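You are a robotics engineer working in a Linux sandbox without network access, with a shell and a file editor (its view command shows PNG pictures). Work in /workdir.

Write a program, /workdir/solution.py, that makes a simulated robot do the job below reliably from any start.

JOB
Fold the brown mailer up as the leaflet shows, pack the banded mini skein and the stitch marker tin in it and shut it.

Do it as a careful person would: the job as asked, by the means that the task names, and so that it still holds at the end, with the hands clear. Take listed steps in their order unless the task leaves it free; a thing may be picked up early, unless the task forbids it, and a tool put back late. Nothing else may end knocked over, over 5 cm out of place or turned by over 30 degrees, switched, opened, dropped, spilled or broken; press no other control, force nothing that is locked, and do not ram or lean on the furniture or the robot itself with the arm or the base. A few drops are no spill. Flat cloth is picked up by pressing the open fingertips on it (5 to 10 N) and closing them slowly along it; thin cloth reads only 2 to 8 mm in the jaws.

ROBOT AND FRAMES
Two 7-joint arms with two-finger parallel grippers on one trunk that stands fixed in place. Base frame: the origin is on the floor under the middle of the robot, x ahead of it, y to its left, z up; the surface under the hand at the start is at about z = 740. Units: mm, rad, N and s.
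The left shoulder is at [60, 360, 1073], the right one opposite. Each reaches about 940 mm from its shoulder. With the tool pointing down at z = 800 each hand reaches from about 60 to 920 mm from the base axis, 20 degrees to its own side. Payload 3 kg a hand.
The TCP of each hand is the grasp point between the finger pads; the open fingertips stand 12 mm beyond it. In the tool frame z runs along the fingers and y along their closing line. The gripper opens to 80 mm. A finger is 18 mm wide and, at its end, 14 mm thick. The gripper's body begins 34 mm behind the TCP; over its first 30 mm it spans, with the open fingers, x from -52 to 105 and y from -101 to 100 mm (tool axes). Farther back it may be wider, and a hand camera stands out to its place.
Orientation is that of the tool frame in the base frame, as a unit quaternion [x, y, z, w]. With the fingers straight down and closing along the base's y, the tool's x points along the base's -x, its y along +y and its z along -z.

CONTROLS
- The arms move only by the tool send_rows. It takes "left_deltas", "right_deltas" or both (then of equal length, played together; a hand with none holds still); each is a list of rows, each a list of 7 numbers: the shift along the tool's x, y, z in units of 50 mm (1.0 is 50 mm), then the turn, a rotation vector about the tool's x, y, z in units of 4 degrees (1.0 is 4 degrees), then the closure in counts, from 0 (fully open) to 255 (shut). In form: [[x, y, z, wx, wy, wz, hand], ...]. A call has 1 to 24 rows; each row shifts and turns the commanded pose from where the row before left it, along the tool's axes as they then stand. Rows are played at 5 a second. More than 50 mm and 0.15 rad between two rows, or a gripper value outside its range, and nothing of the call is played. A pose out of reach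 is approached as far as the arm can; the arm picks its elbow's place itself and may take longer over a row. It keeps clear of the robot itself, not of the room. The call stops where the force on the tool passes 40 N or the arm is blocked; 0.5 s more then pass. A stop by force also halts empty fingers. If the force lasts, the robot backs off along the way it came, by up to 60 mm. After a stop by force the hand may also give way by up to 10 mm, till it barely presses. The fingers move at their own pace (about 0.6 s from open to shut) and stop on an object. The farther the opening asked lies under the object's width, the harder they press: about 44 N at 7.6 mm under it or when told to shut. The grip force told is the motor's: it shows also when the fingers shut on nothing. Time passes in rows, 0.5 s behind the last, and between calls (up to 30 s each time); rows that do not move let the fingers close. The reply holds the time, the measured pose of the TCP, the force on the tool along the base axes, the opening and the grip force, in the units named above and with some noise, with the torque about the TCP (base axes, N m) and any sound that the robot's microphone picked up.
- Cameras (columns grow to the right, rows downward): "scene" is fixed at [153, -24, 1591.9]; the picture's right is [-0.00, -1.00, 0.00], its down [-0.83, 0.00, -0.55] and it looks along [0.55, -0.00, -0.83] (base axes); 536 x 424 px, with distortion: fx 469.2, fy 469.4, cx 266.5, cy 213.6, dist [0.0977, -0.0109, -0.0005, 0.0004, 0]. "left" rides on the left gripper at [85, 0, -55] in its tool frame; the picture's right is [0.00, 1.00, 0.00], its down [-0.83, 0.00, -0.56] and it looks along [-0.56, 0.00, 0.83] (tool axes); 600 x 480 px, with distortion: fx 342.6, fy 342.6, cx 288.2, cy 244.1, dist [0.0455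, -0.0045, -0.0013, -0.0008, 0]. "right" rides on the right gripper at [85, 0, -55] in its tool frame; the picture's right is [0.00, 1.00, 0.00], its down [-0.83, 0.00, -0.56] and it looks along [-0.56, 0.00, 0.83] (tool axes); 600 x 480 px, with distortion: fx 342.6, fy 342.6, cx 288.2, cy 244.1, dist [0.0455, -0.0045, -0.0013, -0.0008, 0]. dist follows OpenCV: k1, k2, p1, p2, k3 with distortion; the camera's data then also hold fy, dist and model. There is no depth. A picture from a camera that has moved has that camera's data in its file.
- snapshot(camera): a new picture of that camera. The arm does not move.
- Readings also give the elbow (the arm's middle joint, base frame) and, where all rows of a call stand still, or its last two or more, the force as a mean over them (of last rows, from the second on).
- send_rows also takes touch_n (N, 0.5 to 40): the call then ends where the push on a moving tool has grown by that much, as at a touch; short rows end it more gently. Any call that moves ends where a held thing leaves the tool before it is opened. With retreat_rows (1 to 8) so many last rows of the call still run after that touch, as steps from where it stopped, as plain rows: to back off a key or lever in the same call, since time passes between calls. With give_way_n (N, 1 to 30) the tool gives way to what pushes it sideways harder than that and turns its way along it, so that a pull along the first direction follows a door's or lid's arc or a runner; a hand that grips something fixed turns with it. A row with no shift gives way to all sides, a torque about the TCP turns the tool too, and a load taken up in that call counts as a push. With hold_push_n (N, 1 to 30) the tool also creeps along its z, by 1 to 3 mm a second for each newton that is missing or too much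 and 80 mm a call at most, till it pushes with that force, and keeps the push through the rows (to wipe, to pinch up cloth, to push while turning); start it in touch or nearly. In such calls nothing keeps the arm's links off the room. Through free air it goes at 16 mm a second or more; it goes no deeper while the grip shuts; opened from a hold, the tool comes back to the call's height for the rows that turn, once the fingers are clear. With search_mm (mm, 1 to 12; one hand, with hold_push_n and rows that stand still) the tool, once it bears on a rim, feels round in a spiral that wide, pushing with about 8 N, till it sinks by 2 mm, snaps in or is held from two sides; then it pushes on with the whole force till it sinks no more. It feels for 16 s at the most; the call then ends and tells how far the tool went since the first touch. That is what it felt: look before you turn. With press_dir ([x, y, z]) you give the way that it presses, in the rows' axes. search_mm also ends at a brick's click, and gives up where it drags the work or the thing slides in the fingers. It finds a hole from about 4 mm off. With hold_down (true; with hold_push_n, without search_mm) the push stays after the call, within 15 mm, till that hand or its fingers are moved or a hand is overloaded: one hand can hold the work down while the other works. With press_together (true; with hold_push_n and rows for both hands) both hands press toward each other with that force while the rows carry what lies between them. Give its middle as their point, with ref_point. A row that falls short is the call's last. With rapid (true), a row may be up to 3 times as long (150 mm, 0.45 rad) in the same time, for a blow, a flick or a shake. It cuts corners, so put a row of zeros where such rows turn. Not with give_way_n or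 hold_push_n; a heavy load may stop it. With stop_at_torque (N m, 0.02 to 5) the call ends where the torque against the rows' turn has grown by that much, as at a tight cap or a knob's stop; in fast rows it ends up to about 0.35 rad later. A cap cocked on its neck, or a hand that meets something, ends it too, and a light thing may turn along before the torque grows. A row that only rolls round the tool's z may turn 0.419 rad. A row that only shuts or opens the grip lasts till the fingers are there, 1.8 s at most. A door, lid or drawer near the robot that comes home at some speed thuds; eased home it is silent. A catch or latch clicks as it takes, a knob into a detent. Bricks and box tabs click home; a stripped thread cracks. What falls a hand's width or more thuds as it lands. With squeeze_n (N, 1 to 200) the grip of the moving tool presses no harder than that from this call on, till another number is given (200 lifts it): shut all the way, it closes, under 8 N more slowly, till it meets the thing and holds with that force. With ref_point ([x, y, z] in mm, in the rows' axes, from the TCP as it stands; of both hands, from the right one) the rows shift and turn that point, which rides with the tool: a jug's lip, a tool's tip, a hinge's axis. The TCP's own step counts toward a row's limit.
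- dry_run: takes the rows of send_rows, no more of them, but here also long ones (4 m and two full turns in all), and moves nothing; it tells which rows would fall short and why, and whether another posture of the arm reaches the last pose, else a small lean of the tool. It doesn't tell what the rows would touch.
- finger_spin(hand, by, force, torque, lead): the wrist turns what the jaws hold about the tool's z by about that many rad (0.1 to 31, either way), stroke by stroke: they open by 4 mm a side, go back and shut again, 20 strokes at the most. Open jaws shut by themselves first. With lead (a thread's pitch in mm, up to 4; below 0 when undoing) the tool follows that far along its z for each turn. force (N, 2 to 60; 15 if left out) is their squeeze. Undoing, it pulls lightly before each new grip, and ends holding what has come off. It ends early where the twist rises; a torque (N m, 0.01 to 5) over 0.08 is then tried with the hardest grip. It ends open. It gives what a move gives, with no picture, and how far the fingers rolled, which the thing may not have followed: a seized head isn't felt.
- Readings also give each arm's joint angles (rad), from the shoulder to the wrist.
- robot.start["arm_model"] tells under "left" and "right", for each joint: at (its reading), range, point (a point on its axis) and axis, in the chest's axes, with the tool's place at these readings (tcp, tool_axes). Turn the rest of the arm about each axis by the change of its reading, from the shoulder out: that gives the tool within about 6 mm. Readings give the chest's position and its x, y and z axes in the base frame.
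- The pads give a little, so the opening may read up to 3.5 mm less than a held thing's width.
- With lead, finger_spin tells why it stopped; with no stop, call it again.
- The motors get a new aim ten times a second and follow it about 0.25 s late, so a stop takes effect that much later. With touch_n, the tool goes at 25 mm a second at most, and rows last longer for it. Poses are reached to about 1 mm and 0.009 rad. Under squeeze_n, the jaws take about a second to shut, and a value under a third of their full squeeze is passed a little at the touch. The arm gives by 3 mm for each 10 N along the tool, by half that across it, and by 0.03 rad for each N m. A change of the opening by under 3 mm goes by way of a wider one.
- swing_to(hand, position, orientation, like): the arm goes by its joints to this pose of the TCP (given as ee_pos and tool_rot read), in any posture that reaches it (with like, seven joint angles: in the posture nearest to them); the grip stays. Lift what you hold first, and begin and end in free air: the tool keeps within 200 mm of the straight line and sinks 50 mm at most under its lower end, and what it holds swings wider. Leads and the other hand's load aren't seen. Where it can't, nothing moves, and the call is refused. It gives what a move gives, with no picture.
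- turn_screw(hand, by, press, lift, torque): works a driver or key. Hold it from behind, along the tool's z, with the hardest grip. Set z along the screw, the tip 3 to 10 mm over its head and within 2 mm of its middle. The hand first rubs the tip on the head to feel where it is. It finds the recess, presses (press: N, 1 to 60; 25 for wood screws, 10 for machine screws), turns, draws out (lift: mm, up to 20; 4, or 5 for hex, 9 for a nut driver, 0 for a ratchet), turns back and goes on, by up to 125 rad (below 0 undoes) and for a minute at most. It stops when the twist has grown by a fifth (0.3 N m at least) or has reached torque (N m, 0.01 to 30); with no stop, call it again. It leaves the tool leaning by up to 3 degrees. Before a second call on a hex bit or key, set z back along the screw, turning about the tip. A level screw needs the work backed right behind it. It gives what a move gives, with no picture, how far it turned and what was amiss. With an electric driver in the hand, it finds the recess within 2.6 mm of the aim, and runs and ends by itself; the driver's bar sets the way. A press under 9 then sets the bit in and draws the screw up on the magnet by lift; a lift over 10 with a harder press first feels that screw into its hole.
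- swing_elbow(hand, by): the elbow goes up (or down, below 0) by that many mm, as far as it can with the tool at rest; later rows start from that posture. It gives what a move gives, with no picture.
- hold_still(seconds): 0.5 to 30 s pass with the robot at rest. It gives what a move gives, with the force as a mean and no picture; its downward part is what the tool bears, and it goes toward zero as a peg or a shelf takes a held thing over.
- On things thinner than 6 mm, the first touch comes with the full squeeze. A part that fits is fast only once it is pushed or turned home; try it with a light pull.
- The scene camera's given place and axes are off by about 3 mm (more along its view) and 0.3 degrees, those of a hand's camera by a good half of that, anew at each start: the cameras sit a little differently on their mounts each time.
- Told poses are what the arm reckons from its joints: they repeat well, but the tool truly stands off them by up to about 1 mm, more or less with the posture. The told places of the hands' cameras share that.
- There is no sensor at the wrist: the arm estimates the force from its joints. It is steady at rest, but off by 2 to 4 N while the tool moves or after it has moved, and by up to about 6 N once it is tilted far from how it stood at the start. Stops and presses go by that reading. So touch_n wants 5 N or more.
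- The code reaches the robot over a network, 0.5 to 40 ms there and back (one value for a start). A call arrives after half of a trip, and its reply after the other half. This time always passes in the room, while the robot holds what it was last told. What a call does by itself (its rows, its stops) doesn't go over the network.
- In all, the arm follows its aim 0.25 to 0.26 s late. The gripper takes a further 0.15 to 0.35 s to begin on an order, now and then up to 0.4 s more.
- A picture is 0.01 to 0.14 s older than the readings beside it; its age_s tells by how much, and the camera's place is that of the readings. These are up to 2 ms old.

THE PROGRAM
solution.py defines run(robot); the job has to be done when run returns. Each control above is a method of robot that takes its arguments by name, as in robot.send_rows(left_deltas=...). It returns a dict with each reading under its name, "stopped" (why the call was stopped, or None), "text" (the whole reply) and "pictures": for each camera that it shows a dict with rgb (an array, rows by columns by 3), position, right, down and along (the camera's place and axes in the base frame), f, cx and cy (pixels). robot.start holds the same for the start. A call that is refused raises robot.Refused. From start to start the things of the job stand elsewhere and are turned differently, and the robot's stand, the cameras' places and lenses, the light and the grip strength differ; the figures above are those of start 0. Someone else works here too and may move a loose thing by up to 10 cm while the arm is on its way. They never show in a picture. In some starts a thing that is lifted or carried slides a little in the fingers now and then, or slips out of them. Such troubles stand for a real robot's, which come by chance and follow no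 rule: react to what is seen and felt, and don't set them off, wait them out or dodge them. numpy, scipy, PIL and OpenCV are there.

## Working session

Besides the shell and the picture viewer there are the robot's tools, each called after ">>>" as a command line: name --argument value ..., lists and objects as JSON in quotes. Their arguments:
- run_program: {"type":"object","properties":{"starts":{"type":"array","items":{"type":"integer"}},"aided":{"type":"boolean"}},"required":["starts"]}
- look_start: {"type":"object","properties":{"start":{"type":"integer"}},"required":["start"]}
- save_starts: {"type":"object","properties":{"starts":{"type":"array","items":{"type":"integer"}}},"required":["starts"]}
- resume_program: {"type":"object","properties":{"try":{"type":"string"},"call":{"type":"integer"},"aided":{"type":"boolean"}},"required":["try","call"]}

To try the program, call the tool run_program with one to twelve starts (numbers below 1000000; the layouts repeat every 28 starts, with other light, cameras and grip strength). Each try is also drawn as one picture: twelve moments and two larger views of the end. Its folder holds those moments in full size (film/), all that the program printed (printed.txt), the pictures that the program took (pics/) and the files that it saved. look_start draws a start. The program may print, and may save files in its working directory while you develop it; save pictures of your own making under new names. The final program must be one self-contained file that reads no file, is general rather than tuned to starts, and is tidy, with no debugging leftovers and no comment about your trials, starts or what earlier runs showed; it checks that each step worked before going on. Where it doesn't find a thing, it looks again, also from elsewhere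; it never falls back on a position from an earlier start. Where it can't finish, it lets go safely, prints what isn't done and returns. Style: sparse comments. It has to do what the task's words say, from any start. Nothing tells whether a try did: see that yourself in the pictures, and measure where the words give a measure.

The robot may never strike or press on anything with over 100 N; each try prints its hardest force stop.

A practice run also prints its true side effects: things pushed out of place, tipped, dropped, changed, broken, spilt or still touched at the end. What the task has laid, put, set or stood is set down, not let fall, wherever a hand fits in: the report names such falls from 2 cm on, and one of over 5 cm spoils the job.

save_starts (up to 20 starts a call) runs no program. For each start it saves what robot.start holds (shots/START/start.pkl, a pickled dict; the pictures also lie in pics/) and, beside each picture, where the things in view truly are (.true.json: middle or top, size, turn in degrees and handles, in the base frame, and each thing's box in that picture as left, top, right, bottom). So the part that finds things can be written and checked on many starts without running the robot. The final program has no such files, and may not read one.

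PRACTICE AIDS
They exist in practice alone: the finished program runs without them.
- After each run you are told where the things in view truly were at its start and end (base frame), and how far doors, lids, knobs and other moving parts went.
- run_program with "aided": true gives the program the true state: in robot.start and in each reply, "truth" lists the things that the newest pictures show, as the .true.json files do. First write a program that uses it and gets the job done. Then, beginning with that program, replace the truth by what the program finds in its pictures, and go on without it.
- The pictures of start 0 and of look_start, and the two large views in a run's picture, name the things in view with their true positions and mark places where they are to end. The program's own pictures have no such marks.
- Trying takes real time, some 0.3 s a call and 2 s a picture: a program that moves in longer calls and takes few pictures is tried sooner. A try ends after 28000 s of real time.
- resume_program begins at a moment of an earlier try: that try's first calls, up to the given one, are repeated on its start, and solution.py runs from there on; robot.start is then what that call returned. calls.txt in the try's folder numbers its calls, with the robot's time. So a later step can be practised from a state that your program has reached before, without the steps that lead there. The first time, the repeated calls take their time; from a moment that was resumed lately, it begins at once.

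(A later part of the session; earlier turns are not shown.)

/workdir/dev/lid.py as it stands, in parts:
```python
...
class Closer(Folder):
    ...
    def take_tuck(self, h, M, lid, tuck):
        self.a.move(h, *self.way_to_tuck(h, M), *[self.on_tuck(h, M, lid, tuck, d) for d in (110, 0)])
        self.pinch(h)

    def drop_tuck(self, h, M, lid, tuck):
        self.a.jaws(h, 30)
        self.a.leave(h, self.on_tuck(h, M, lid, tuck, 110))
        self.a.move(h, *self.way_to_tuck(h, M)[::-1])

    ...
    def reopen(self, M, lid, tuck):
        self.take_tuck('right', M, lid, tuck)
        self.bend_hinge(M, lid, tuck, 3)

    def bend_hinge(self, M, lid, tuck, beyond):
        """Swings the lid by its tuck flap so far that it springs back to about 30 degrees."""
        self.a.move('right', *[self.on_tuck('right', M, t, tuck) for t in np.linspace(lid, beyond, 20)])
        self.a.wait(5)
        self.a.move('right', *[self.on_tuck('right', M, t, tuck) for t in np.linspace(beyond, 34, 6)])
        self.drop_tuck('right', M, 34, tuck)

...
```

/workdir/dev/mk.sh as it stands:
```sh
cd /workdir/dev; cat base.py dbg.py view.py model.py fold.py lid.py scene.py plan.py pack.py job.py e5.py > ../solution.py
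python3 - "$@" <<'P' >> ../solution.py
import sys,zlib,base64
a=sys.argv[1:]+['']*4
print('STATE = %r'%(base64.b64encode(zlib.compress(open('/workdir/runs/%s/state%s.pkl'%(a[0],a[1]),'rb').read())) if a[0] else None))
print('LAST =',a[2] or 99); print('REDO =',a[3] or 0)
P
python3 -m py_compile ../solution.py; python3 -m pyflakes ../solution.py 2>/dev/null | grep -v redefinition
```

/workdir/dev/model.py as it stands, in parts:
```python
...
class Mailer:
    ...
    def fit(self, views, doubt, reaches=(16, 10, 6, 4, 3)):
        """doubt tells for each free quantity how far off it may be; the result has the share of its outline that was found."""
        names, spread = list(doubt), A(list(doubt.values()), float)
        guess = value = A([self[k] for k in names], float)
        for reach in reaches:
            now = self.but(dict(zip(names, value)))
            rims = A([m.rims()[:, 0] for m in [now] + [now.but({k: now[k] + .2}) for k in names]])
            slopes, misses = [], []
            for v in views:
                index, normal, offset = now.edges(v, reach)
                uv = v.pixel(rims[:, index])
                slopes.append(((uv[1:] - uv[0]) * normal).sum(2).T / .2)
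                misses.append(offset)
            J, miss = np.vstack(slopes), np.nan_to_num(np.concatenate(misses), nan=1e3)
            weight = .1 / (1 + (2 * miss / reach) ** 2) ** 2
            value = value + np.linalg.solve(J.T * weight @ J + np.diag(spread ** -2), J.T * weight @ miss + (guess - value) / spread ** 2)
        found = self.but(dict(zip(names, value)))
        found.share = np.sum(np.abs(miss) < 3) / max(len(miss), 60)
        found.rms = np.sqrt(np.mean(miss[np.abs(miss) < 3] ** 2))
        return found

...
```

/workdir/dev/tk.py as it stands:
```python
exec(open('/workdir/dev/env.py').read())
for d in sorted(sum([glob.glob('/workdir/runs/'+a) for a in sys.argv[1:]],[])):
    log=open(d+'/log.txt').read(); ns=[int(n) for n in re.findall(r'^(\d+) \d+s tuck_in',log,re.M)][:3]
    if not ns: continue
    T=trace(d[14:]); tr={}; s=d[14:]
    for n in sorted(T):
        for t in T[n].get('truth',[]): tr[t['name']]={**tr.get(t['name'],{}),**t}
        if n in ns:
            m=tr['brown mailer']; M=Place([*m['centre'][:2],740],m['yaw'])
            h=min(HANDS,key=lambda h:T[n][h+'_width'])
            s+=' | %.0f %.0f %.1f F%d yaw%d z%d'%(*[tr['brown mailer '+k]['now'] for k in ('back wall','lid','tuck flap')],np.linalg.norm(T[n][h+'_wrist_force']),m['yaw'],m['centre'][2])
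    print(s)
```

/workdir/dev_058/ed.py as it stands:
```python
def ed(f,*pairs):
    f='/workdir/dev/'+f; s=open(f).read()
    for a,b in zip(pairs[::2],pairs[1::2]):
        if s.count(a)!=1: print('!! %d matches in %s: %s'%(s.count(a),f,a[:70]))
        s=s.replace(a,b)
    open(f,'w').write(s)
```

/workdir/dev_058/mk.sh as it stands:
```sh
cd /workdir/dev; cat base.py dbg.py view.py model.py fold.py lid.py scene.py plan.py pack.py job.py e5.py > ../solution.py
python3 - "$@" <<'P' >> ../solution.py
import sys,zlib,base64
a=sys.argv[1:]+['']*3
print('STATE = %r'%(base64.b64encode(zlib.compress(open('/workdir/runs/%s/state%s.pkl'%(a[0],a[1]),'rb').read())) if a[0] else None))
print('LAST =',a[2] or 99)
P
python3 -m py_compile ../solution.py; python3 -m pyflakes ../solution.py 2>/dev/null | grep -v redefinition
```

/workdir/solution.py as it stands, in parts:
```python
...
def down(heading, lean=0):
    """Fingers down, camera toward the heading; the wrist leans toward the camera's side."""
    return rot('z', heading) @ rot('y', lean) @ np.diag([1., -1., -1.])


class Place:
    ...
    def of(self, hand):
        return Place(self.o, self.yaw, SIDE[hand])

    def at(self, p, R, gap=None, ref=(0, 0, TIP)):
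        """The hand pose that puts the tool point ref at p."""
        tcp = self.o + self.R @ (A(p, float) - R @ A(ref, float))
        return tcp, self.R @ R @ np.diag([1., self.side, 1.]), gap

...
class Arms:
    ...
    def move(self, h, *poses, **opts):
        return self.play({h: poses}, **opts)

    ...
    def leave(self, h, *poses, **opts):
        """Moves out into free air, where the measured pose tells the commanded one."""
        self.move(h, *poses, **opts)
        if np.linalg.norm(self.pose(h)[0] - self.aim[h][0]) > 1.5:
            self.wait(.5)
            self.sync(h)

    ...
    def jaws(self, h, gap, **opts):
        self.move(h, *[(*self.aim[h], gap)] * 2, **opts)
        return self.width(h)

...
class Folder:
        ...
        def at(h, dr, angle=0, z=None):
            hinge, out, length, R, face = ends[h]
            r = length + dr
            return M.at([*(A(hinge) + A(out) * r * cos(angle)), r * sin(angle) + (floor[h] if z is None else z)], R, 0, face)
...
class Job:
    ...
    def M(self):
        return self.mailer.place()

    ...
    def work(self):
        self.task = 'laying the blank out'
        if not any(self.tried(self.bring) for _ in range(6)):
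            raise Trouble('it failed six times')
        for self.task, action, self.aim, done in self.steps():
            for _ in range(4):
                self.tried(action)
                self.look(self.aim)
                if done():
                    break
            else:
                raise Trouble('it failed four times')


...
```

```bash
cd /workdir/dev; python3 - <<'P'
from ed import ed
ed('lid.py',
"""        self.take_tuck('right', M, lid, tuck)
        self.bend_hinge(M, lid, tuck, 3)
""","""        way = [M.of('left').at(p, down(0, 55), 0) for p in ([190, -50, 140], [105, -40, 90], [84, -40, 80])]
        self.a.move('left', *way, step=20)
        self.take_tuck('right', M, lid, tuck)
        self.bend_hinge(M, lid, tuck, 0)
        self.a.leave('left', *way[::-1])
""",
"self.a.jaws(h, 30)\n        self.a.leave(h, self.on_tuck","self.a.jaws(h, 44)\n        self.a.leave(h, self.on_tuck")
ed('model.py',"        found.rms = np.sqrt(np.mean(miss[np.abs(miss) < 3] ** 2))\n","")
P
sh mk.sh 065_start14 11 11 "{'lid':53,'tuck':40}"; sed -i 's/for _ in range(4):/for _ in range(2):/' ../solution.py
```

```text
(no output)
```

>>> resume_program --try "065_start14" --call 360 --aided true

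```text
start 14: the program ran to its end; ended at 822 s after 34 calls; force stops 0; side effects: none; picture: runs/070_start14/film.png
truly, at the start (base frame, mm): brown mailer middle [610.0, -8.0, 741.0], turned -137.0 degrees; banded mini skein middle [751.0, 282.0, 752.0], turned -16.0 degrees; brown mailer inside top [613.0, -11.0, 743.0], turned -137.0 degrees; stitch marker tin middle [561.0, -301.0, 749.0], turned -149.0 degrees; brown mailer right back ear middle [585.0, -149.0, 741.0], turned to 0.0 degrees (shut 90.0, open 0.0); brown mailer right inner wall middle [464.0, -145.0, 741.0], turned to 0.0 degrees (shut 90.0, open 0.0); brown mailer right wall top middle [490.0, -120.0, 741.0], turned to -0.0 degrees (shut 90.0, open 0.0); brown mailer right outer wall middle [517.0, -95.0, 741.0], turned to -0.0 degrees (shut 90.0, open 0.0); brown mailer right lid wing middle [650.0, -208.0, 741.0], turned to 0.0 degrees (shut 90.0, open 0.0); brown mailer left front ear middle [635.0, 132.0, 741.0], turned to -0.0 degrees (shut 90.0, open 0.0); brown mailer front wall middle [551.0, 55.0, 741.0], turned to 0.0 degrees (shut 90.0, open 0.0); brown mailer right front ear middle [468.0, -23.0, 741.0], turned to -0.0 degrees (shut 90.0, open 0.0); brown mailer back wall middle [670.0, -73.0, 741.0], turned to -0.0 degrees (shut 90.0, open 0.0); brown mailer left outer wall middle [703.0, 78.0, 741.0], turned to -0.0 degrees (shut 90.0, open 0.0); brown mailer left wall top middle [730.0, 103.0, 741.0], turned to 0.0 degrees (shut 90.0, open 0.0); brown mailer lid middle [728.0, -135.0, 741.0], turned to -0.0 degrees (shut 90.0, open 0.0)
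truly, at the end (base frame, mm): brown mailer middle [501.0, -113.0, 741.0], turned -101.0 degrees; brown mailer right wall top middle [485.0, -202.0, 809.0], turned to 88.8 degrees (shut 90.0, open 0.0); brown mailer left wall top middle [518.0, -24.0, 809.0], turned to 87.6 degrees (shut 90.0, open 0.0); brown mailer right front ear middle [451.0, -195.0, 776.0], turned to 89.4 degrees (shut 90.0, open 0.0); brown mailer left front ear middle [485.0, -18.0, 776.0], turned to 89.5 degrees (shut 90.0, open 0.0); brown mailer right lid wing middle [489.0, -193.0, 783.0], turned to 93.3 degrees (shut 90.0, open 0.0); brown mailer right outer wall middle [484.0, -205.0, 775.0], turned to 89.6 degrees (shut 90.0, open 0.0); brown mailer right inner wall middle [485.0, -198.0, 776.0], turned to 90.6 degrees (shut 90.0, open 0.0); brown mailer left lid wing middle [519.0, -33.0, 783.0], turned to 89.1 degrees (shut 90.0, open 0.0); brown mailer left outer wall middle [519.0, -21.0, 775.0], turned to 89.6 degrees (shut 90.0, open 0.0); brown mailer left inner wall middle [517.0, -28.0, 776.0], turned to 91.7 degrees (shut 90.0, open 0.0); brown mailer lid middle [503.0, -113.0, 808.0], turned to 90.9 degrees (shut 90.0, open 0.0); brown mailer tuck flap middle [451.0, -104.0, 777.0], turned to 88.1 degrees (shut 90.0, open 0.0); brown mailer front wall middle [445.0, -102.0, 775.0], turned to 83.6 degrees (shut 90.0, open 0.0); brown mailer back wall middle [554.0, -123.0, 775.0], turned to 89.8 degrees (shut 90.0, open 0.0)
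truly, parts that move: brown mailer right back ear turns from 90 (shut) to 0 (open) degrees: 0 at the start, 0 to 89.5 on the way, 89.5 at the end; brown mailer right inner wall turns from 90 (shut) to 0 (open) degrees: 0 at the start, 0 to 90.6 on the way, 90.6 at the end; brown mailer right wall top turns from 90 (shut) to 0 (open) degrees: -0 at the start, -0 to 89 on the way, 88.8 at the end; brown mailer right outer wall turns from 90 (shut) to 0 (open) degrees: -0 at the start, -0 to 89.6 on the way, 89.6 at the end; brown mailer right lid wing turns from 90 (shut) to 0 (open) degrees: 0 at the start, 0 to 93.4 on the way, 93.3 at the end; brown mailer left front ear turns from 90 (shut) to 0 (open) degrees: -0 at the start, -0 to 89.5 on the way, 89.5 at the end; brown mailer front wall turns from 90 (shut) to 0 (open) degrees: 0 at the start, 0 to 83.6 on the way, 83.6 at the end; brown mailer right front ear turns from 90 (shut) to 0 (open) degrees: -0 at the start, -0 to 89.5 on the way, 89.4 at the end
The mailer is folded, packed and shut.
```

```bash
cd /workdir; python3 dev/tk.py '070*'; sh dev/mk.sh; rm -rf dev_058; cp -r dev dev_070
```

```text
070_start14 | 90 32 40.0 F3 yaw-98 z741 | 90 50 110.6 F6 yaw-100 z741 | 90 68 102.7 F3 yaw-100 z741
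```

>>> run_program --starts '[24,25,0,1,2,6,7,8]' --aided true

```text
start 24: the program ran to its end; ended at 813 s after 392 calls; force stops 0; side effects: none; picture: runs/071_start24/film.png
truly, at the start (base frame, mm): brown mailer middle [547.0, -104.0, 741.0], turned -166.0 degrees; banded mini skein middle [827.0, 85.0, 752.0], turned -93.0 degrees; brown mailer inside top [548.0, -108.0, 743.0], turned -166.0 degrees; stitch marker tin middle [316.0, -321.0, 749.0], turned -131.0 degrees; brown mailer right lid wing middle [486.0, -298.0, 741.0], turned to 0.0 degrees (shut 90.0, open 0.0); brown mailer right back ear middle [458.0, -215.0, 741.0], turned to 0.0 degrees (shut 90.0, open 0.0); brown mailer lid middle [590.0, -272.0, 741.0], turned to -0.0 degrees (shut 90.0, open 0.0); brown mailer right inner wall middle [353.0, -153.0, 741.0], turned to 0.0 degrees (shut 90.0, open 0.0); brown mailer tuck flap middle [610.0, -352.0, 741.0], turned to -0.0 degrees (shut 90.0, open 0.0); brown mailer right wall top middle [388.0, -144.0, 741.0], turned to 0.0 degrees (shut 90.0, open 0.0); brown mailer right outer wall middle [424.0, -135.0, 741.0], turned to -0.0 degrees (shut 90.0, open 0.0); brown mailer back wall middle [568.0, -189.0, 741.0], turned to -0.0 degrees (shut 90.0, open 0.0); brown mailer right front ear middle [415.0, -49.0, 741.0], turned to -0.0 degrees (shut 90.0, open 0.0); brown mailer left lid wing middle [693.0, -245.0, 741.0], turned to 0.0 degrees (shut 90.0, open 0.0); brown mailer left back ear middle [678.0, -159.0, 741.0], turned to 0.0 degrees (shut 90.0, open 0.0)
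truly, at the end (base frame, mm): brown mailer right wall top middle [480.0, -243.0, 809.0], turned to 88.9 degrees (shut 90.0, open 0.0); brown mailer left wall top middle [513.0, -66.0, 809.0], turned to 88.3 degrees (shut 90.0, open 0.0); brown mailer right lid wing middle [485.0, -236.0, 782.0], turned to 89.1 degrees (shut 90.0, open 0.0); brown mailer right outer wall middle [480.0, -247.0, 775.0], turned to 89.6 degrees (shut 90.0, open 0.0); brown mailer right inner wall middle [481.0, -240.0, 776.0], turned to 90.4 degrees (shut 90.0, open 0.0); brown mailer left lid wing middle [515.0, -76.0, 782.0], turned to 92.8 degrees (shut 90.0, open 0.0); brown mailer left outer wall middle [513.0, -63.0, 775.0], turned to 89.6 degrees (shut 90.0, open 0.0); brown mailer left inner wall middle [512.0, -70.0, 776.0], turned to 91.1 degrees (shut 90.0, open 0.0); brown mailer lid middle [499.0, -155.0, 807.0], turned to 92.7 degrees (shut 90.0, open 0.0); brown mailer tuck flap middle [447.0, -145.0, 775.0], turned to 86.7 degrees (shut 90.0, open 0.0); brown mailer front wall middle [443.0, -145.0, 775.0], turned to 89.4 degrees (shut 90.0, open 0.0); brown mailer back wall middle [550.0, -164.0, 775.0], turned to 89.2 degrees (shut 90.0, open 0.0)
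truly, parts that move: brown mailer right lid wing turns from 90 (shut) to 0 (open) degrees: 0 at the start, -1 to 159.7 on the way, 89.1 at the end; brown mailer right back ear turns from 90 (shut) to 0 (open) degrees: 0 at the start, -0.5 to 140.2 on the way, 89.5 at the end; brown mailer lid turns from 90 (shut) to 0 (open) degrees: -0 at the start, -16.1 to 92.7 on the way, 92.7 at the end; brown mailer right inner wall turns from 90 (shut) to 0 (open) degrees: 0 at the start, 0 to 130.3 on the way, 90.4 at the end; brown mailer tuck flap turns from 90 (shut) to 0 (open) degrees: -0 at the start, -10.6 to 116 on the way, 86.7 at the end; brown mailer right wall top turns from 90 (shut) to 0 (open) degrees: 0 at the start, -4 to 90.6 on the way, 88.9 at the end; brown mailer right outer wall turns from 90 (shut) to 0 (open) degrees: -0 at the start, -0 to 90.5 on the way, 89.6 at the end; brown mailer back wall turns from 90 (shut) to 0 (open) degrees: -0 at the start, -0 to 134.7 on the way, 89.2 at the end
Hitch: the tin was moved
The mailer is folded, packed and shut.

start 25: the program ran to its end; ended at 792 s after 377 calls; force stops 0; side effects: none; picture: runs/071_start25/film.png
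truly, at the start (base frame, mm): brown mailer middle [642.0, 58.0, 741.0], turned -165.0 degrees; banded mini skein middle [840.0, 354.0, 752.0], turned 66.0 degrees; brown mailer inside top [643.0, 54.0, 743.0], turned -165.0 degrees; stitch marker tin middle [535.0, -246.0, 749.0], turned 104.0 degrees; brown mailer right lid wing middle [584.0, -137.0, 741.0], turned to 0.0 degrees (shut 90.0, open 0.0); brown mailer tuck flap middle [708.0, -189.0, 741.0], turned to -0.0 degrees (shut 90.0, open 0.0); brown mailer lid middle [687.0, -110.0, 741.0], turned to -0.0 degrees (shut 90.0, open 0.0); brown mailer right back ear middle [554.0, -55.0, 741.0], turned to 0.0 degrees (shut 90.0, open 0.0); brown mailer back wall middle [665.0, -27.0, 741.0], turned to -0.0 degrees (shut 90.0, open 0.0); mailer leaflet middle [913.0, -213.0, 873.0], turned -131.0 degrees; brown mailer left lid wing middle [790.0, -82.0, 741.0], turned to 0.0 degrees (shut 90.0, open 0.0); brown mailer right outer wall middle [519.0, 25.0, 741.0], turned to -0.0 degrees (shut 90.0, open 0.0); brown mailer right wall top middle [484.0, 15.0, 741.0], turned to 0.0 degrees (shut 90.0, open 0.0); brown mailer left back ear middle [774.0, 4.0, 741.0], turned to 0.0 degrees (shut 90.0, open 0.0); brown mailer right inner wall middle [449.0, 6.0, 741.0], turned to 0.0 degrees (shut 90.0, open 0.0); brown mailer left outer wall middle [764.0, 91.0, 741.0], turned to -0.0 degrees (shut 90.0, open 0.0)
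truly, at the end (base frame, mm): brown mailer right wall top middle [482.0, -164.0, 809.0], turned to 89.9 degrees (shut 90.0, open 0.0); brown mailer left wall top middle [515.0, 13.0, 809.0], turned to 90.1 degrees (shut 90.0, open 0.0); brown mailer right front ear middle [451.0, -158.0, 774.0], turned to 89.5 degrees (shut 90.0, open 0.0); brown mailer right lid wing middle [487.0, -156.0, 782.0], turned to 90.7 degrees (shut 90.0, open 0.0); brown mailer right outer wall middle [481.0, -167.0, 775.0], turned to 89.6 degrees (shut 90.0, open 0.0); brown mailer left front ear middle [485.0, 19.0, 774.0], turned to 89.5 degrees (shut 90.0, open 0.0); brown mailer right inner wall middle [482.0, -160.0, 776.0], turned to 89.5 degrees (shut 90.0, open 0.0); brown mailer left lid wing middle [517.0, 3.0, 782.0], turned to 92.2 degrees (shut 90.0, open 0.0); brown mailer left outer wall middle [516.0, 16.0, 775.0], turned to 89.6 degrees (shut 90.0, open 0.0); brown mailer left inner wall middle [515.0, 9.0, 776.0], turned to 89.3 degrees (shut 90.0, open 0.0); brown mailer lid middle [501.0, -76.0, 807.0], turned to 92.7 degrees (shut 90.0, open 0.0); brown mailer tuck flap middle [449.0, -66.0, 775.0], turned to 86.7 degrees (shut 90.0, open 0.0); brown mailer front wall middle [445.0, -65.0, 775.0], turned to 88.4 degrees (shut 90.0, open 0.0); brown mailer back wall middle [552.0, -86.0, 775.0], turned to 89.0 degrees (shut 90.0, open 0.0)
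truly, parts that move: brown mailer right lid wing turns from 90 (shut) to 0 (open) degrees: 0 at the start, -1.1 to 158.4 on the way, 90.7 at the end; brown mailer tuck flap turns from 90 (shut) to 0 (open) degrees: -0 at the start, -9.5 to 116.2 on the way, 86.7 at the end; brown mailer lid turns from 90 (shut) to 0 (open) degrees: -0 at the start, -13.8 to 92.7 on the way, 92.7 at the end; brown mailer right back ear turns from 90 (shut) to 0 (open) degrees: 0 at the start, 0 to 140.1 on the way, 89.5 at the end; brown mailer back wall turns from 90 (shut) to 0 (open) degrees: -0 at the start, -0 to 133.1 on the way, 89 at the end; brown mailer left lid wing turns from 90 (shut) to 0 (open) degrees: 0 at the start, 0 to 157.6 on the way, 92.2 at the end; brown mailer right outer wall turns from 90 (shut) to 0 (open) degrees: -0 at the start, -0 to 90.5 on the way, 89.6 at the end; brown mailer right wall top turns from 90 (shut) to 0 (open) degrees: 0 at the start, -3.9 to 91.4 on the way, 89.9 at the end
Hitch: the tin was moved
The mailer is folded, packed and shut.

start 0: the program ran to its end; ended at 758 s after 369 calls; force stops 0; side effects: none; picture: runs/071_start0/film.png
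truly, at the start (base frame, mm): brown mailer middle [579.0, -9.0, 741.0], turned -148.0 degrees; banded mini skein middle [851.0, 205.0, 752.0], turned 93.0 degrees; brown mailer inside top [581.0, -12.0, 743.0], turned -148.0 degrees; stitch marker tin middle [481.0, -245.0, 749.0], turned -168.0 degrees; brown mailer left front ear middle [629.0, 125.0, 741.0], turned to -0.0 degrees (shut 90.0, open 0.0); brown mailer right lid wing middle [581.0, -212.0, 741.0], turned to 0.0 degrees (shut 90.0, open 0.0); brown mailer left inner wall middle [748.0, 98.0, 741.0], turned to 0.0 degrees (shut 90.0, open 0.0); brown mailer left wall top middle [718.0, 79.0, 741.0], turned to 0.0 degrees (shut 90.0, open 0.0); brown mailer tuck flap middle [715.0, -225.0, 741.0], turned to -0.0 degrees (shut 90.0, open 0.0); brown mailer lid middle [671.0, -155.0, 741.0], turned to -0.0 degrees (shut 90.0, open 0.0); brown mailer left outer wall middle [686.0, 59.0, 741.0], turned to -0.0 degrees (shut 90.0, open 0.0); brown mailer right back ear middle [528.0, -142.0, 741.0], turned to 0.0 degrees (shut 90.0, open 0.0); brown mailer front wall middle [532.0, 65.0, 741.0], turned to 0.0 degrees (shut 90.0, open 0.0); brown mailer back wall middle [626.0, -83.0, 741.0], turned to -0.0 degrees (shut 90.0, open 0.0); mailer leaflet middle [915.0, -227.0, 873.0], turned -135.0 degrees; brown mailer left lid wing middle [762.0, -98.0, 741.0], turned to 0.0 degrees (shut 90.0, open 0.0)
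truly, at the end (base frame, mm): brown mailer right wall top middle [473.0, -202.0, 809.0], turned to 89.3 degrees (shut 90.0, open 0.0); brown mailer left wall top middle [506.0, -24.0, 809.0], turned to 88.0 degrees (shut 90.0, open 0.0); brown mailer right lid wing middle [479.0, -194.0, 782.0], turned to 90.1 degrees (shut 90.0, open 0.0); brown mailer right outer wall middle [473.0, -205.0, 775.0], turned to 89.6 degrees (shut 90.0, open 0.0); brown mailer right inner wall middle [474.0, -198.0, 776.0], turned to 90.1 degrees (shut 90.0, open 0.0); brown mailer left lid wing middle [508.0, -35.0, 782.0], turned to 93.4 degrees (shut 90.0, open 0.0); brown mailer left outer wall middle [507.0, -21.0, 775.0], turned to 89.6 degrees (shut 90.0, open 0.0); brown mailer left inner wall middle [505.0, -28.0, 776.0], turned to 91.4 degrees (shut 90.0, open 0.0); brown mailer lid middle [493.0, -114.0, 807.0], turned to 92.8 degrees (shut 90.0, open 0.0); brown mailer tuck flap middle [441.0, -104.0, 776.0], turned to 86.6 degrees (shut 90.0, open 0.0); brown mailer front wall middle [436.0, -103.0, 775.0], turned to 89.8 degrees (shut 90.0, open 0.0); brown mailer back wall middle [544.0, -123.0, 775.0], turned to 88.7 degrees (shut 90.0, open 0.0)
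truly, parts that move: brown mailer left front ear turns from 90 (shut) to 0 (open) degrees: -0 at the start, -42.3 to 157 on the way, 89.5 at the end; brown mailer right lid wing turns from 90 (shut) to 0 (open) degrees: 0 at the start, -1.2 to 159.3 on the way, 90.1 at the end; brown mailer left inner wall turns from 90 (shut) to 0 (open) degrees: 0 at the start, 0 to 124.9 on the way, 91.4 at the end; brown mailer left wall top turns from 90 (shut) to 0 (open) degrees: 0 at the start, -2.3 to 89.3 on the way, 88 at the end; brown mailer tuck flap turns from 90 (shut) to 0 (open) degrees: -0 at the start, -9.9 to 116.3 on the way, 86.6 at the end; brown mailer lid turns from 90 (shut) to 0 (open) degrees: -0 at the start, -13.9 to 92.8 on the way, 92.8 at the end; brown mailer left outer wall turns from 90 (shut) to 0 (open) degrees: -0 at the start, -0 to 90.5 on the way, 89.6 at the end; brown mailer right back ear turns from 90 (shut) to 0 (open) degrees: 0 at the start, 0 to 138.1 on the way, 89.5 at the end
The mailer is folded, packed and shut.

start 1: the program ran to its end; ended at 750 s after 361 calls; force stops 0; side effects: none; picture: runs/071_start1/film.png
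truly, at the start (base frame, mm): brown mailer middle [622.0, 98.0, 741.0], turned -135.0 degrees; banded mini skein middle [867.0, 324.0, 752.0], turned 120.0 degrees; brown mailer inside top [625.0, 95.0, 743.0], turned -135.0 degrees; stitch marker tin middle [538.0, -152.0, 749.0], turned 73.0 degrees; brown mailer right inner wall middle [479.0, -42.0, 741.0], turned to 0.0 degrees (shut 90.0, open 0.0); brown mailer right wall top middle [505.0, -17.0, 741.0], turned to 0.0 degrees (shut 90.0, open 0.0); brown mailer right back ear middle [601.0, -43.0, 741.0], turned to 0.0 degrees (shut 90.0, open 0.0); brown mailer right outer wall middle [532.0, 9.0, 741.0], turned to -0.0 degrees (shut 90.0, open 0.0); brown mailer right lid wing middle [667.0, -100.0, 741.0], turned to 0.0 degrees (shut 90.0, open 0.0); brown mailer left front ear middle [643.0, 239.0, 741.0], turned to -0.0 degrees (shut 90.0, open 0.0); brown mailer front wall middle [561.0, 160.0, 741.0], turned to 0.0 degrees (shut 90.0, open 0.0); brown mailer right front ear middle [481.0, 80.0, 741.0], turned to -0.0 degrees (shut 90.0, open 0.0); brown mailer left outer wall middle [713.0, 187.0, 741.0], turned to -0.0 degrees (shut 90.0, open 0.0); brown mailer left wall top middle [739.0, 213.0, 741.0], turned to 0.0 degrees (shut 90.0, open 0.0); brown mailer left inner wall middle [765.0, 238.0, 741.0], turned to 0.0 degrees (shut 90.0, open 0.0); brown mailer back wall middle [684.0, 36.0, 741.0], turned to -0.0 degrees (shut 90.0, open 0.0)
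truly, at the end (base frame, mm): brown mailer right wall top middle [479.0, -144.0, 809.0], turned to 89.1 degrees (shut 90.0, open 0.0); brown mailer left wall top middle [511.0, 33.0, 809.0], turned to 89.4 degrees (shut 90.0, open 0.0); brown mailer right lid wing middle [484.0, -135.0, 782.0], turned to 92.9 degrees (shut 90.0, open 0.0); brown mailer right outer wall middle [478.0, -147.0, 775.0], turned to 89.6 degrees (shut 90.0, open 0.0); brown mailer right inner wall middle [480.0, -140.0, 776.0], turned to 90.2 degrees (shut 90.0, open 0.0); brown mailer left lid wing middle [513.0, 24.0, 782.0], turned to 92.9 degrees (shut 90.0, open 0.0); brown mailer left outer wall middle [512.0, 37.0, 775.0], turned to 89.6 degrees (shut 90.0, open 0.0); brown mailer left inner wall middle [510.0, 30.0, 776.0], turned to 90.0 degrees (shut 90.0, open 0.0); brown mailer lid middle [498.0, -56.0, 807.0], turned to 92.8 degrees (shut 90.0, open 0.0); brown mailer tuck flap middle [445.0, -46.0, 775.0], turned to 86.7 degrees (shut 90.0, open 0.0); brown mailer front wall middle [442.0, -46.0, 775.0], turned to 89.9 degrees (shut 90.0, open 0.0); brown mailer back wall middle [549.0, -65.0, 775.0], turned to 89.0 degrees (shut 90.0, open 0.0)
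truly, parts that move: brown mailer right inner wall turns from 90 (shut) to 0 (open) degrees: 0 at the start, 0 to 129.7 on the way, 90.2 at the end; brown mailer right wall top turns from 90 (shut) to 0 (open) degrees: 0 at the start, -4.1 to 90.7 on the way, 89.1 at the end; brown mailer right back ear turns from 90 (shut) to 0 (open) degrees: 0 at the start, 0 to 139.5 on the way, 89.5 at the end; brown mailer right outer wall turns from 90 (shut) to 0 (open) degrees: -0 at the start, -0 to 90.5 on the way, 89.6 at the end; brown mailer right lid wing turns from 90 (shut) to 0 (open) degrees: 0 at the start, -1.1 to 158.1 on the way, 92.9 at the end; brown mailer left front ear turns from 90 (shut) to 0 (open) degrees: -0 at the start, -44.8 to 159.1 on the way, 89.5 at the end; brown mailer front wall turns from 90 (shut) to 0 (open) degrees: 0 at the start, -0.1 to 152.5 on the way, 89.9 at the end; brown mailer right front ear turns from 90 (shut) to 0 (open) degrees: -0 at the start, -44.8 to 156.5 on the way, 89.5 at the end
The mailer is folded, packed and shut.

start 2: the program ran to its end; ended at 748 s after 359 calls; force stops 2, the hardest at 40 N; side effects: banded mini skein was let fall 3 cm into its place; picture: runs/071_start2/film.png
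truly, at the start (base frame, mm): brown mailer middle [529.0, -101.0, 741.0], turned -166.0 degrees; banded mini skein middle [795.0, 111.0, 752.0], turned -84.0 degrees; brown mailer inside top [530.0, -105.0, 743.0], turned -166.0 degrees; stitch marker tin middle [371.0, -267.0, 749.0], turned -104.0 degrees; brown mailer right lid wing middle [468.0, -295.0, 741.0], turned to 0.0 degrees (shut 90.0, open 0.0); brown mailer right back ear middle [440.0, -212.0, 741.0], turned to 0.0 degrees (shut 90.0, open 0.0); brown mailer lid middle [571.0, -269.0, 741.0], turned to -0.0 degrees (shut 90.0, open 0.0); brown mailer tuck flap middle [591.0, -349.0, 741.0], turned to -0.0 degrees (shut 90.0, open 0.0); brown mailer back wall middle [551.0, -186.0, 741.0], turned to -0.0 degrees (shut 90.0, open 0.0); brown mailer right outer wall middle [406.0, -131.0, 741.0], turned to -0.0 degrees (shut 90.0, open 0.0); brown mailer right wall top middle [370.0, -140.0, 741.0], turned to 0.0 degrees (shut 90.0, open 0.0); brown mailer right inner wall middle [335.0, -149.0, 741.0], turned to 0.0 degrees (shut 90.0, open 0.0); brown mailer left lid wing middle [675.0, -243.0, 741.0], turned to 0.0 degrees (shut 90.0, open 0.0); brown mailer left back ear middle [661.0, -157.0, 741.0], turned to 0.0 degrees (shut 90.0, open 0.0); brown mailer right front ear middle [398.0, -45.0, 741.0], turned to -0.0 degrees (shut 90.0, open 0.0); brown mailer left front ear middle [619.0, 10.0, 741.0], turned to -0.0 degrees (shut 90.0, open 0.0)
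truly, at the end (base frame, mm): brown mailer right wall top middle [481.0, -243.0, 809.0], turned to 89.5 degrees (shut 90.0, open 0.0); brown mailer left wall top middle [515.0, -66.0, 809.0], turned to 88.6 degrees (shut 90.0, open 0.0); brown mailer right lid wing middle [486.0, -235.0, 782.0], turned to 92.2 degrees (shut 90.0, open 0.0); brown mailer right outer wall middle [480.0, -246.0, 775.0], turned to 89.6 degrees (shut 90.0, open 0.0); brown mailer right inner wall middle [481.0, -239.0, 776.0], turned to 89.8 degrees (shut 90.0, open 0.0); brown mailer left lid wing middle [517.0, -76.0, 782.0], turned to 92.6 degrees (shut 90.0, open 0.0); brown mailer left outer wall middle [516.0, -63.0, 775.0], turned to 89.6 degrees (shut 90.0, open 0.0); brown mailer left inner wall middle [515.0, -70.0, 776.0], turned to 90.8 degrees (shut 90.0, open 0.0); brown mailer lid middle [500.0, -155.0, 807.0], turned to 92.5 degrees (shut 90.0, open 0.0); brown mailer tuck flap middle [449.0, -145.0, 775.0], turned to 86.9 degrees (shut 90.0, open 0.0); brown mailer front wall middle [445.0, -144.0, 775.0], turned to 89.8 degrees (shut 90.0, open 0.0); brown mailer back wall middle [551.0, -165.0, 775.0], turned to 89.2 degrees (shut 90.0, open 0.0)
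truly, parts that move: brown mailer right lid wing turns from 90 (shut) to 0 (open) degrees: 0 at the start, -0.8 to 159.6 on the way, 92.2 at the end; brown mailer right back ear turns from 90 (shut) to 0 (open) degrees: 0 at the start, 0 to 140 on the way, 89.5 at the end; brown mailer lid turns from 90 (shut) to 0 (open) degrees: -0 at the start, -14.4 to 92.5 on the way, 92.5 at the end; brown mailer tuck flap turns from 90 (shut) to 0 (open) degrees: -0 at the start, -9.3 to 115.9 on the way, 86.9 at the end; brown mailer back wall turns from 90 (shut) to 0 (open) degrees: -0 at the start, -0 to 133.7 on the way, 89.2 at the end; brown mailer right outer wall turns from 90 (shut) to 0 (open) degrees: -0 at the start, -0 to 90.5 on the way, 89.6 at the end; brown mailer right wall top turns from 90 (shut) to 0 (open) degrees: 0 at the start, -4.1 to 91.1 on the way, 89.5 at the end; brown mailer right inner wall turns from 90 (shut) to 0 (open) degrees: 0 at the start, 0 to 128.6 on the way, 89.8 at the end
The mailer is folded, packed and shut.

start 6: the program ran to its end; ended at 737 s after 355 calls; force stops 1, the hardest at 40 N; side effects: none; picture: runs/071_start6/film.png
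truly, at the start (base frame, mm): brown mailer middle [436.0, -5.0, 741.0], turned -104.0 degrees; banded mini skein middle [365.0, 265.0, 752.0], turned 109.0 degrees; brown mailer inside top [439.0, -6.0, 743.0], turned -104.0 degrees; stitch marker tin middle [548.0, -237.0, 749.0], turned 150.0 degrees; brown mailer left inner wall middle [482.0, 189.0, 741.0], turned to 0.0 degrees (shut 90.0, open 0.0); brown mailer left wall top middle [474.0, 154.0, 741.0], turned to 0.0 degrees (shut 90.0, open 0.0); brown mailer left back ear middle [546.0, 85.0, 741.0], turned to 0.0 degrees (shut 90.0, open 0.0); brown mailer left outer wall middle [465.0, 118.0, 741.0], turned to -0.0 degrees (shut 90.0, open 0.0); brown mailer left lid wing middle [629.0, 58.0, 741.0], turned to 0.0 degrees (shut 90.0, open 0.0); brown mailer right lid wing middle [579.0, -150.0, 741.0], turned to 0.0 degrees (shut 90.0, open 0.0); brown mailer left front ear middle [379.0, 126.0, 741.0], turned to -0.0 degrees (shut 90.0, open 0.0); brown mailer back wall middle [521.0, -26.0, 741.0], turned to -0.0 degrees (shut 90.0, open 0.0); brown mailer right back ear middle [492.0, -136.0, 741.0], turned to 0.0 degrees (shut 90.0, open 0.0); brown mailer lid middle [604.0, -46.0, 741.0], turned to -0.0 degrees (shut 90.0, open 0.0); folded toddler t-shirt middle [655.0, 461.0, 770.0], turned -89.0 degrees; brown mailer tuck flap middle [684.0, -65.0, 741.0], turned to -0.0 degrees (shut 90.0, open 0.0)
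truly, at the end (base frame, mm): brown mailer right wall top middle [480.0, -245.0, 809.0], turned to 88.7 degrees (shut 90.0, open 0.0); brown mailer left wall top middle [515.0, -68.0, 809.0], turned to 89.1 degrees (shut 90.0, open 0.0); brown mailer right lid wing middle [484.0, -237.0, 782.0], turned to 92.6 degrees (shut 90.0, open 0.0); brown mailer right outer wall middle [479.0, -249.0, 775.0], turned to 89.6 degrees (shut 90.0, open 0.0); brown mailer right inner wall middle [480.0, -242.0, 776.0], turned to 90.7 degrees (shut 90.0, open 0.0); brown mailer left lid wing middle [516.0, -78.0, 782.0], turned to 92.5 degrees (shut 90.0, open 0.0); brown mailer left outer wall middle [515.0, -65.0, 775.0], turned to 89.6 degrees (shut 90.0, open 0.0); brown mailer left inner wall middle [514.0, -72.0, 776.0], turned to 90.3 degrees (shut 90.0, open 0.0); brown mailer lid middle [499.0, -157.0, 807.0], turned to 92.3 degrees (shut 90.0, open 0.0); brown mailer tuck flap middle [448.0, -147.0, 775.0], turned to 87.2 degrees (shut 90.0, open 0.0); brown mailer front wall middle [444.0, -146.0, 775.0], turned to 90.0 degrees (shut 90.0, open 0.0); brown mailer back wall middle [550.0, -167.0, 775.0], turned to 89.6 degrees (shut 90.0, open 0.0); mailer leaflet middle [843.0, 5.0, 873.0], turned -90.0 degrees
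truly, parts that move: brown mailer left inner wall turns from 90 (shut) to 0 (open) degrees: 0 at the start, -0.1 to 129.1 on the way, 90.3 at the end; brown mailer left wall top turns from 90 (shut) to 0 (open) degrees: 0 at the start, -4.1 to 90.5 on the way, 89.1 at the end; brown mailer left back ear turns from 90 (shut) to 0 (open) degrees: 0 at the start, -1.4 to 141.1 on the way, 89.5 at the end; brown mailer left outer wall turns from 90 (shut) to 0 (open) degrees: -0 at the start, -0 to 90.5 on the way, 89.6 at the end; brown mailer left lid wing turns from 90 (shut) to 0 (open) degrees: 0 at the start, 0 to 158.5 on the way, 92.5 at the end; brown mailer right lid wing turns from 90 (shut) to 0 (open) degrees: 0 at the start, -1.1 to 158.1 on the way, 92.6 at the end; brown mailer left front ear turns from 90 (shut) to 0 (open) degrees: -0 at the start, -34.3 to 160.1 on the way, 89.5 at the end; brown mailer back wall turns from 90 (shut) to 0 (open) degrees: -0 at the start, -0 to 135.4 on the way, 89.6 at the end
The mailer is folded, packed and shut.

start 7: the program ran to its end; ended at 669 s after 354 calls; force stops 0; side effects: none; picture: runs/071_start7/film.png
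truly, at the start (base frame, mm): brown mailer middle [659.0, -144.0, 741.0], turned 122.0 degrees; banded mini skein middle [882.0, 65.0, 752.0], turned -137.0 degrees; brown mailer inside top [656.0, -147.0, 743.0], turned 122.0 degrees; stitch marker tin middle [368.0, -337.0, 749.0], turned 52.0 degrees; brown mailer left lid wing middle [570.0, -327.0, 741.0], turned to 0.0 degrees (shut 90.0, open 0.0); brown mailer tuck flap middle [443.0, -281.0, 741.0], turned to -0.0 degrees (shut 90.0, open 0.0); brown mailer lid middle [513.0, -237.0, 741.0], turned to -0.0 degrees (shut 90.0, open 0.0); brown mailer right inner wall middle [552.0, 25.0, 741.0], turned to 0.0 degrees (shut 90.0, open 0.0); brown mailer left back ear middle [647.0, -287.0, 741.0], turned to 0.0 degrees (shut 90.0, open 0.0); brown mailer right wall top middle [571.0, -6.0, 741.0], turned to 0.0 degrees (shut 90.0, open 0.0); brown mailer back wall middle [585.0, -191.0, 741.0], turned to -0.0 degrees (shut 90.0, open 0.0); brown mailer right outer wall middle [591.0, -37.0, 741.0], turned to -0.0 degrees (shut 90.0, open 0.0); brown mailer right lid wing middle [455.0, -147.0, 741.0], turned to 0.0 degrees (shut 90.0, open 0.0); brown mailer right front ear middle [671.0, -2.0, 741.0], turned to -0.0 degrees (shut 90.0, open 0.0); brown mailer right back ear middle [525.0, -94.0, 741.0], turned to 0.0 degrees (shut 90.0, open 0.0); brown mailer left outer wall middle [727.0, -252.0, 741.0], turned to -0.0 degrees (shut 90.0, open 0.0)
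truly, at the end (base frame, mm): brown mailer middle [500.0, -149.0, 741.0], turned -99.0 degrees; banded mini skein middle [894.0, 66.0, 758.0]; brown mailer inside top [504.0, -150.0, 743.0], turned -99.0 degrees; stitch marker tin middle [600.0, -493.0, 749.0], turned 52.0 degrees; brown mailer left lid wing middle [579.0, -53.0, 860.0], turned to 1.4 degrees (shut 90.0, open 0.0); brown mailer right lid wing middle [548.0, -265.0, 860.0], turned to 0.1 degrees (shut 90.0, open 0.0); brown mailer tuck flap middle [562.0, -159.0, 942.0], turned to 15.8 degrees (shut 90.0, open 0.0); brown mailer left wall top middle [514.0, -60.0, 809.0], turned to 88.7 degrees (shut 90.0, open 0.0); brown mailer right wall top middle [487.0, -239.0, 809.0], turned to 89.2 degrees (shut 90.0, open 0.0); brown mailer left outer wall middle [514.0, -57.0, 775.0], turned to 89.6 degrees (shut 90.0, open 0.0); brown mailer right outer wall middle [487.0, -242.0, 775.0], turned to 89.6 degrees (shut 90.0, open 0.0); brown mailer left inner wall middle [513.0, -64.0, 776.0], turned to 90.7 degrees (shut 90.0, open 0.0); brown mailer right inner wall middle [488.0, -235.0, 776.0], turned to 90.2 degrees (shut 90.0, open 0.0); brown mailer lid middle [564.0, -159.0, 861.0], turned to 0.6 degrees (shut 90.0, open 0.0); brown mailer left back ear middle [546.0, -65.0, 776.0], turned to 89.4 degrees (shut 90.0, open 0.0); brown mailer right back ear middle [520.0, -243.0, 776.0], turned to 89.4 degrees (shut 90.0, open 0.0)
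truly, parts that move: brown mailer left lid wing turns from 90 (shut) to 0 (open) degrees: 0 at the start, 0 to 3.3 on the way, 1.4 at the end; brown mailer tuck flap turns from 90 (shut) to 0 (open) degrees: -0 at the start, -10.1 to 90.2 on the way, 15.8 at the end; brown mailer lid turns from 90 (shut) to 0 (open) degrees: -0 at the start, -14.1 to 12.4 on the way, 0.6 at the end; brown mailer right inner wall turns from 90 (shut) to 0 (open) degrees: 0 at the start, -0.1 to 132.5 on the way, 90.2 at the end; brown mailer left back ear turns from 90 (shut) to 0 (open) degrees: 0 at the start, 0 to 142.3 on the way, 89.4 at the end; brown mailer right wall top turns from 90 (shut) to 0 (open) degrees: 0 at the start, -4 to 90.6 on the way, 89.2 at the end; brown mailer back wall turns from 90 (shut) to 0 (open) degrees: -0 at the start, -0.4 to 133.3 on the way, 84.9 at the end; brown mailer right outer wall turns from 90 (shut) to 0 (open) degrees: -0 at the start, -0.1 to 90.5 on the way, 89.6 at the end
Hitch: the skein is not in the fingers
Hitch: out of reach: row 19 (row 19: the arm is stretched; short by 7.0 mm and 0.035 rad)
Hitch: out of reach: row 13 (row 13: the arm is stretched; short by 10.0 mm and 0.017 rad)
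Hitch: out of reach: row 19 (row 19: the arm is stretched; short by 7.0 mm and 0.035 rad)
Not done: packing the skein and all that follows it (it failed four times).

start 8: the program ran to its end; ended at 779 s after 367 calls; force stops 0; side effects: none; picture: runs/071_start8/film.png
truly, at the start (base frame, mm): brown mailer middle [429.0, 339.0, 741.0], turned -91.0 degrees; banded mini skein middle [571.0, 609.0, 752.0], turned 75.0 degrees; brown mailer inside top [433.0, 339.0, 743.0], turned -91.0 degrees; stitch marker tin middle [538.0, 140.0, 749.0], turned -126.0 degrees; brown mailer left wall top middle [432.0, 502.0, 741.0], turned to 0.0 degrees (shut 90.0, open 0.0); brown mailer left inner wall middle [433.0, 539.0, 741.0], turned to 0.0 degrees (shut 90.0, open 0.0); brown mailer left outer wall middle [432.0, 466.0, 741.0], turned to -0.0 degrees (shut 90.0, open 0.0); brown mailer left front ear middle [345.0, 454.0, 741.0], turned to -0.0 degrees (shut 90.0, open 0.0); brown mailer left back ear middle [517.0, 451.0, 741.0], turned to 0.0 degrees (shut 90.0, open 0.0); brown mailer front wall middle [342.0, 340.0, 741.0], turned to 0.0 degrees (shut 90.0, open 0.0); brown mailer back wall middle [517.0, 337.0, 741.0], turned to -0.0 degrees (shut 90.0, open 0.0); brown mailer left lid wing middle [604.0, 442.0, 741.0], turned to 0.0 degrees (shut 90.0, open 0.0); brown mailer right inner wall middle [426.0, 139.0, 741.0], turned to 0.0 degrees (shut 90.0, open 0.0); brown mailer right wall top middle [427.0, 175.0, 741.0], turned to 0.0 degrees (shut 90.0, open 0.0); brown mailer right back ear middle [514.0, 223.0, 741.0], turned to 0.0 degrees (shut 90.0, open 0.0); brown mailer right lid wing middle [601.0, 229.0, 741.0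], turned to 0.0 degrees (shut 90.0, open 0.0)
truly, at the end (base frame, mm): brown mailer left wall top middle [478.0, 263.0, 809.0], turned to 89.5 degrees (shut 90.0, open 0.0); brown mailer right wall top middle [513.0, 86.0, 809.0], turned to 88.3 degrees (shut 90.0, open 0.0); brown mailer left lid wing middle [483.0, 254.0, 782.0], turned to 92.6 degrees (shut 90.0, open 0.0); brown mailer left outer wall middle [478.0, 266.0, 775.0], turned to 89.6 degrees (shut 90.0, open 0.0); brown mailer left inner wall middle [479.0, 259.0, 776.0], turned to 89.9 degrees (shut 90.0, open 0.0); brown mailer right lid wing middle [514.0, 95.0, 782.0], turned to 93.0 degrees (shut 90.0, open 0.0); brown mailer right outer wall middle [513.0, 82.0, 775.0], turned to 89.6 degrees (shut 90.0, open 0.0); brown mailer right inner wall middle [512.0, 89.0, 776.0], turned to 91.1 degrees (shut 90.0, open 0.0); brown mailer lid middle [498.0, 174.0, 807.0], turned to 92.3 degrees (shut 90.0, open 0.0); brown mailer front wall middle [443.0, 164.0, 775.0], turned to 89.9 degrees (shut 90.0, open 0.0); brown mailer tuck flap middle [446.0, 164.0, 775.0], turned to 87.2 degrees (shut 90.0, open 0.0); brown mailer back wall middle [549.0, 184.0, 775.0], turned to 89.6 degrees (shut 90.0, open 0.0)
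truly, parts that move: brown mailer left wall top turns from 90 (shut) to 0 (open) degrees: 0 at the start, -4.1 to 91 on the way, 89.5 at the end; brown mailer left inner wall turns from 90 (shut) to 0 (open) degrees: 0 at the start, 0 to 131.9 on the way, 89.9 at the end; brown mailer left outer wall turns from 90 (shut) to 0 (open) degrees: -0 at the start, -0 to 90.5 on the way, 89.6 at the end; brown mailer left front ear turns from 90 (shut) to 0 (open) degrees: -0 at the start, -31.6 to 155.9 on the way, 89.5 at the end; brown mailer left back ear turns from 90 (shut) to 0 (open) degrees: 0 at the start, 0 to 139 on the way, 89.5 at the end; brown mailer front wall turns from 90 (shut) to 0 (open) degrees: 0 at the start, 0 to 149.2 on the way, 89.9 at the end; brown mailer back wall turns from 90 (shut) to 0 (open) degrees: -0 at the start, -0 to 133.6 on the way, 89.6 at the end; brown mailer left lid wing turns from 90 (shut) to 0 (open) degrees: 0 at the start, -0.9 to 158.5 on the way, 92.6 at the end
The mailer is folded, packed and shut.
```

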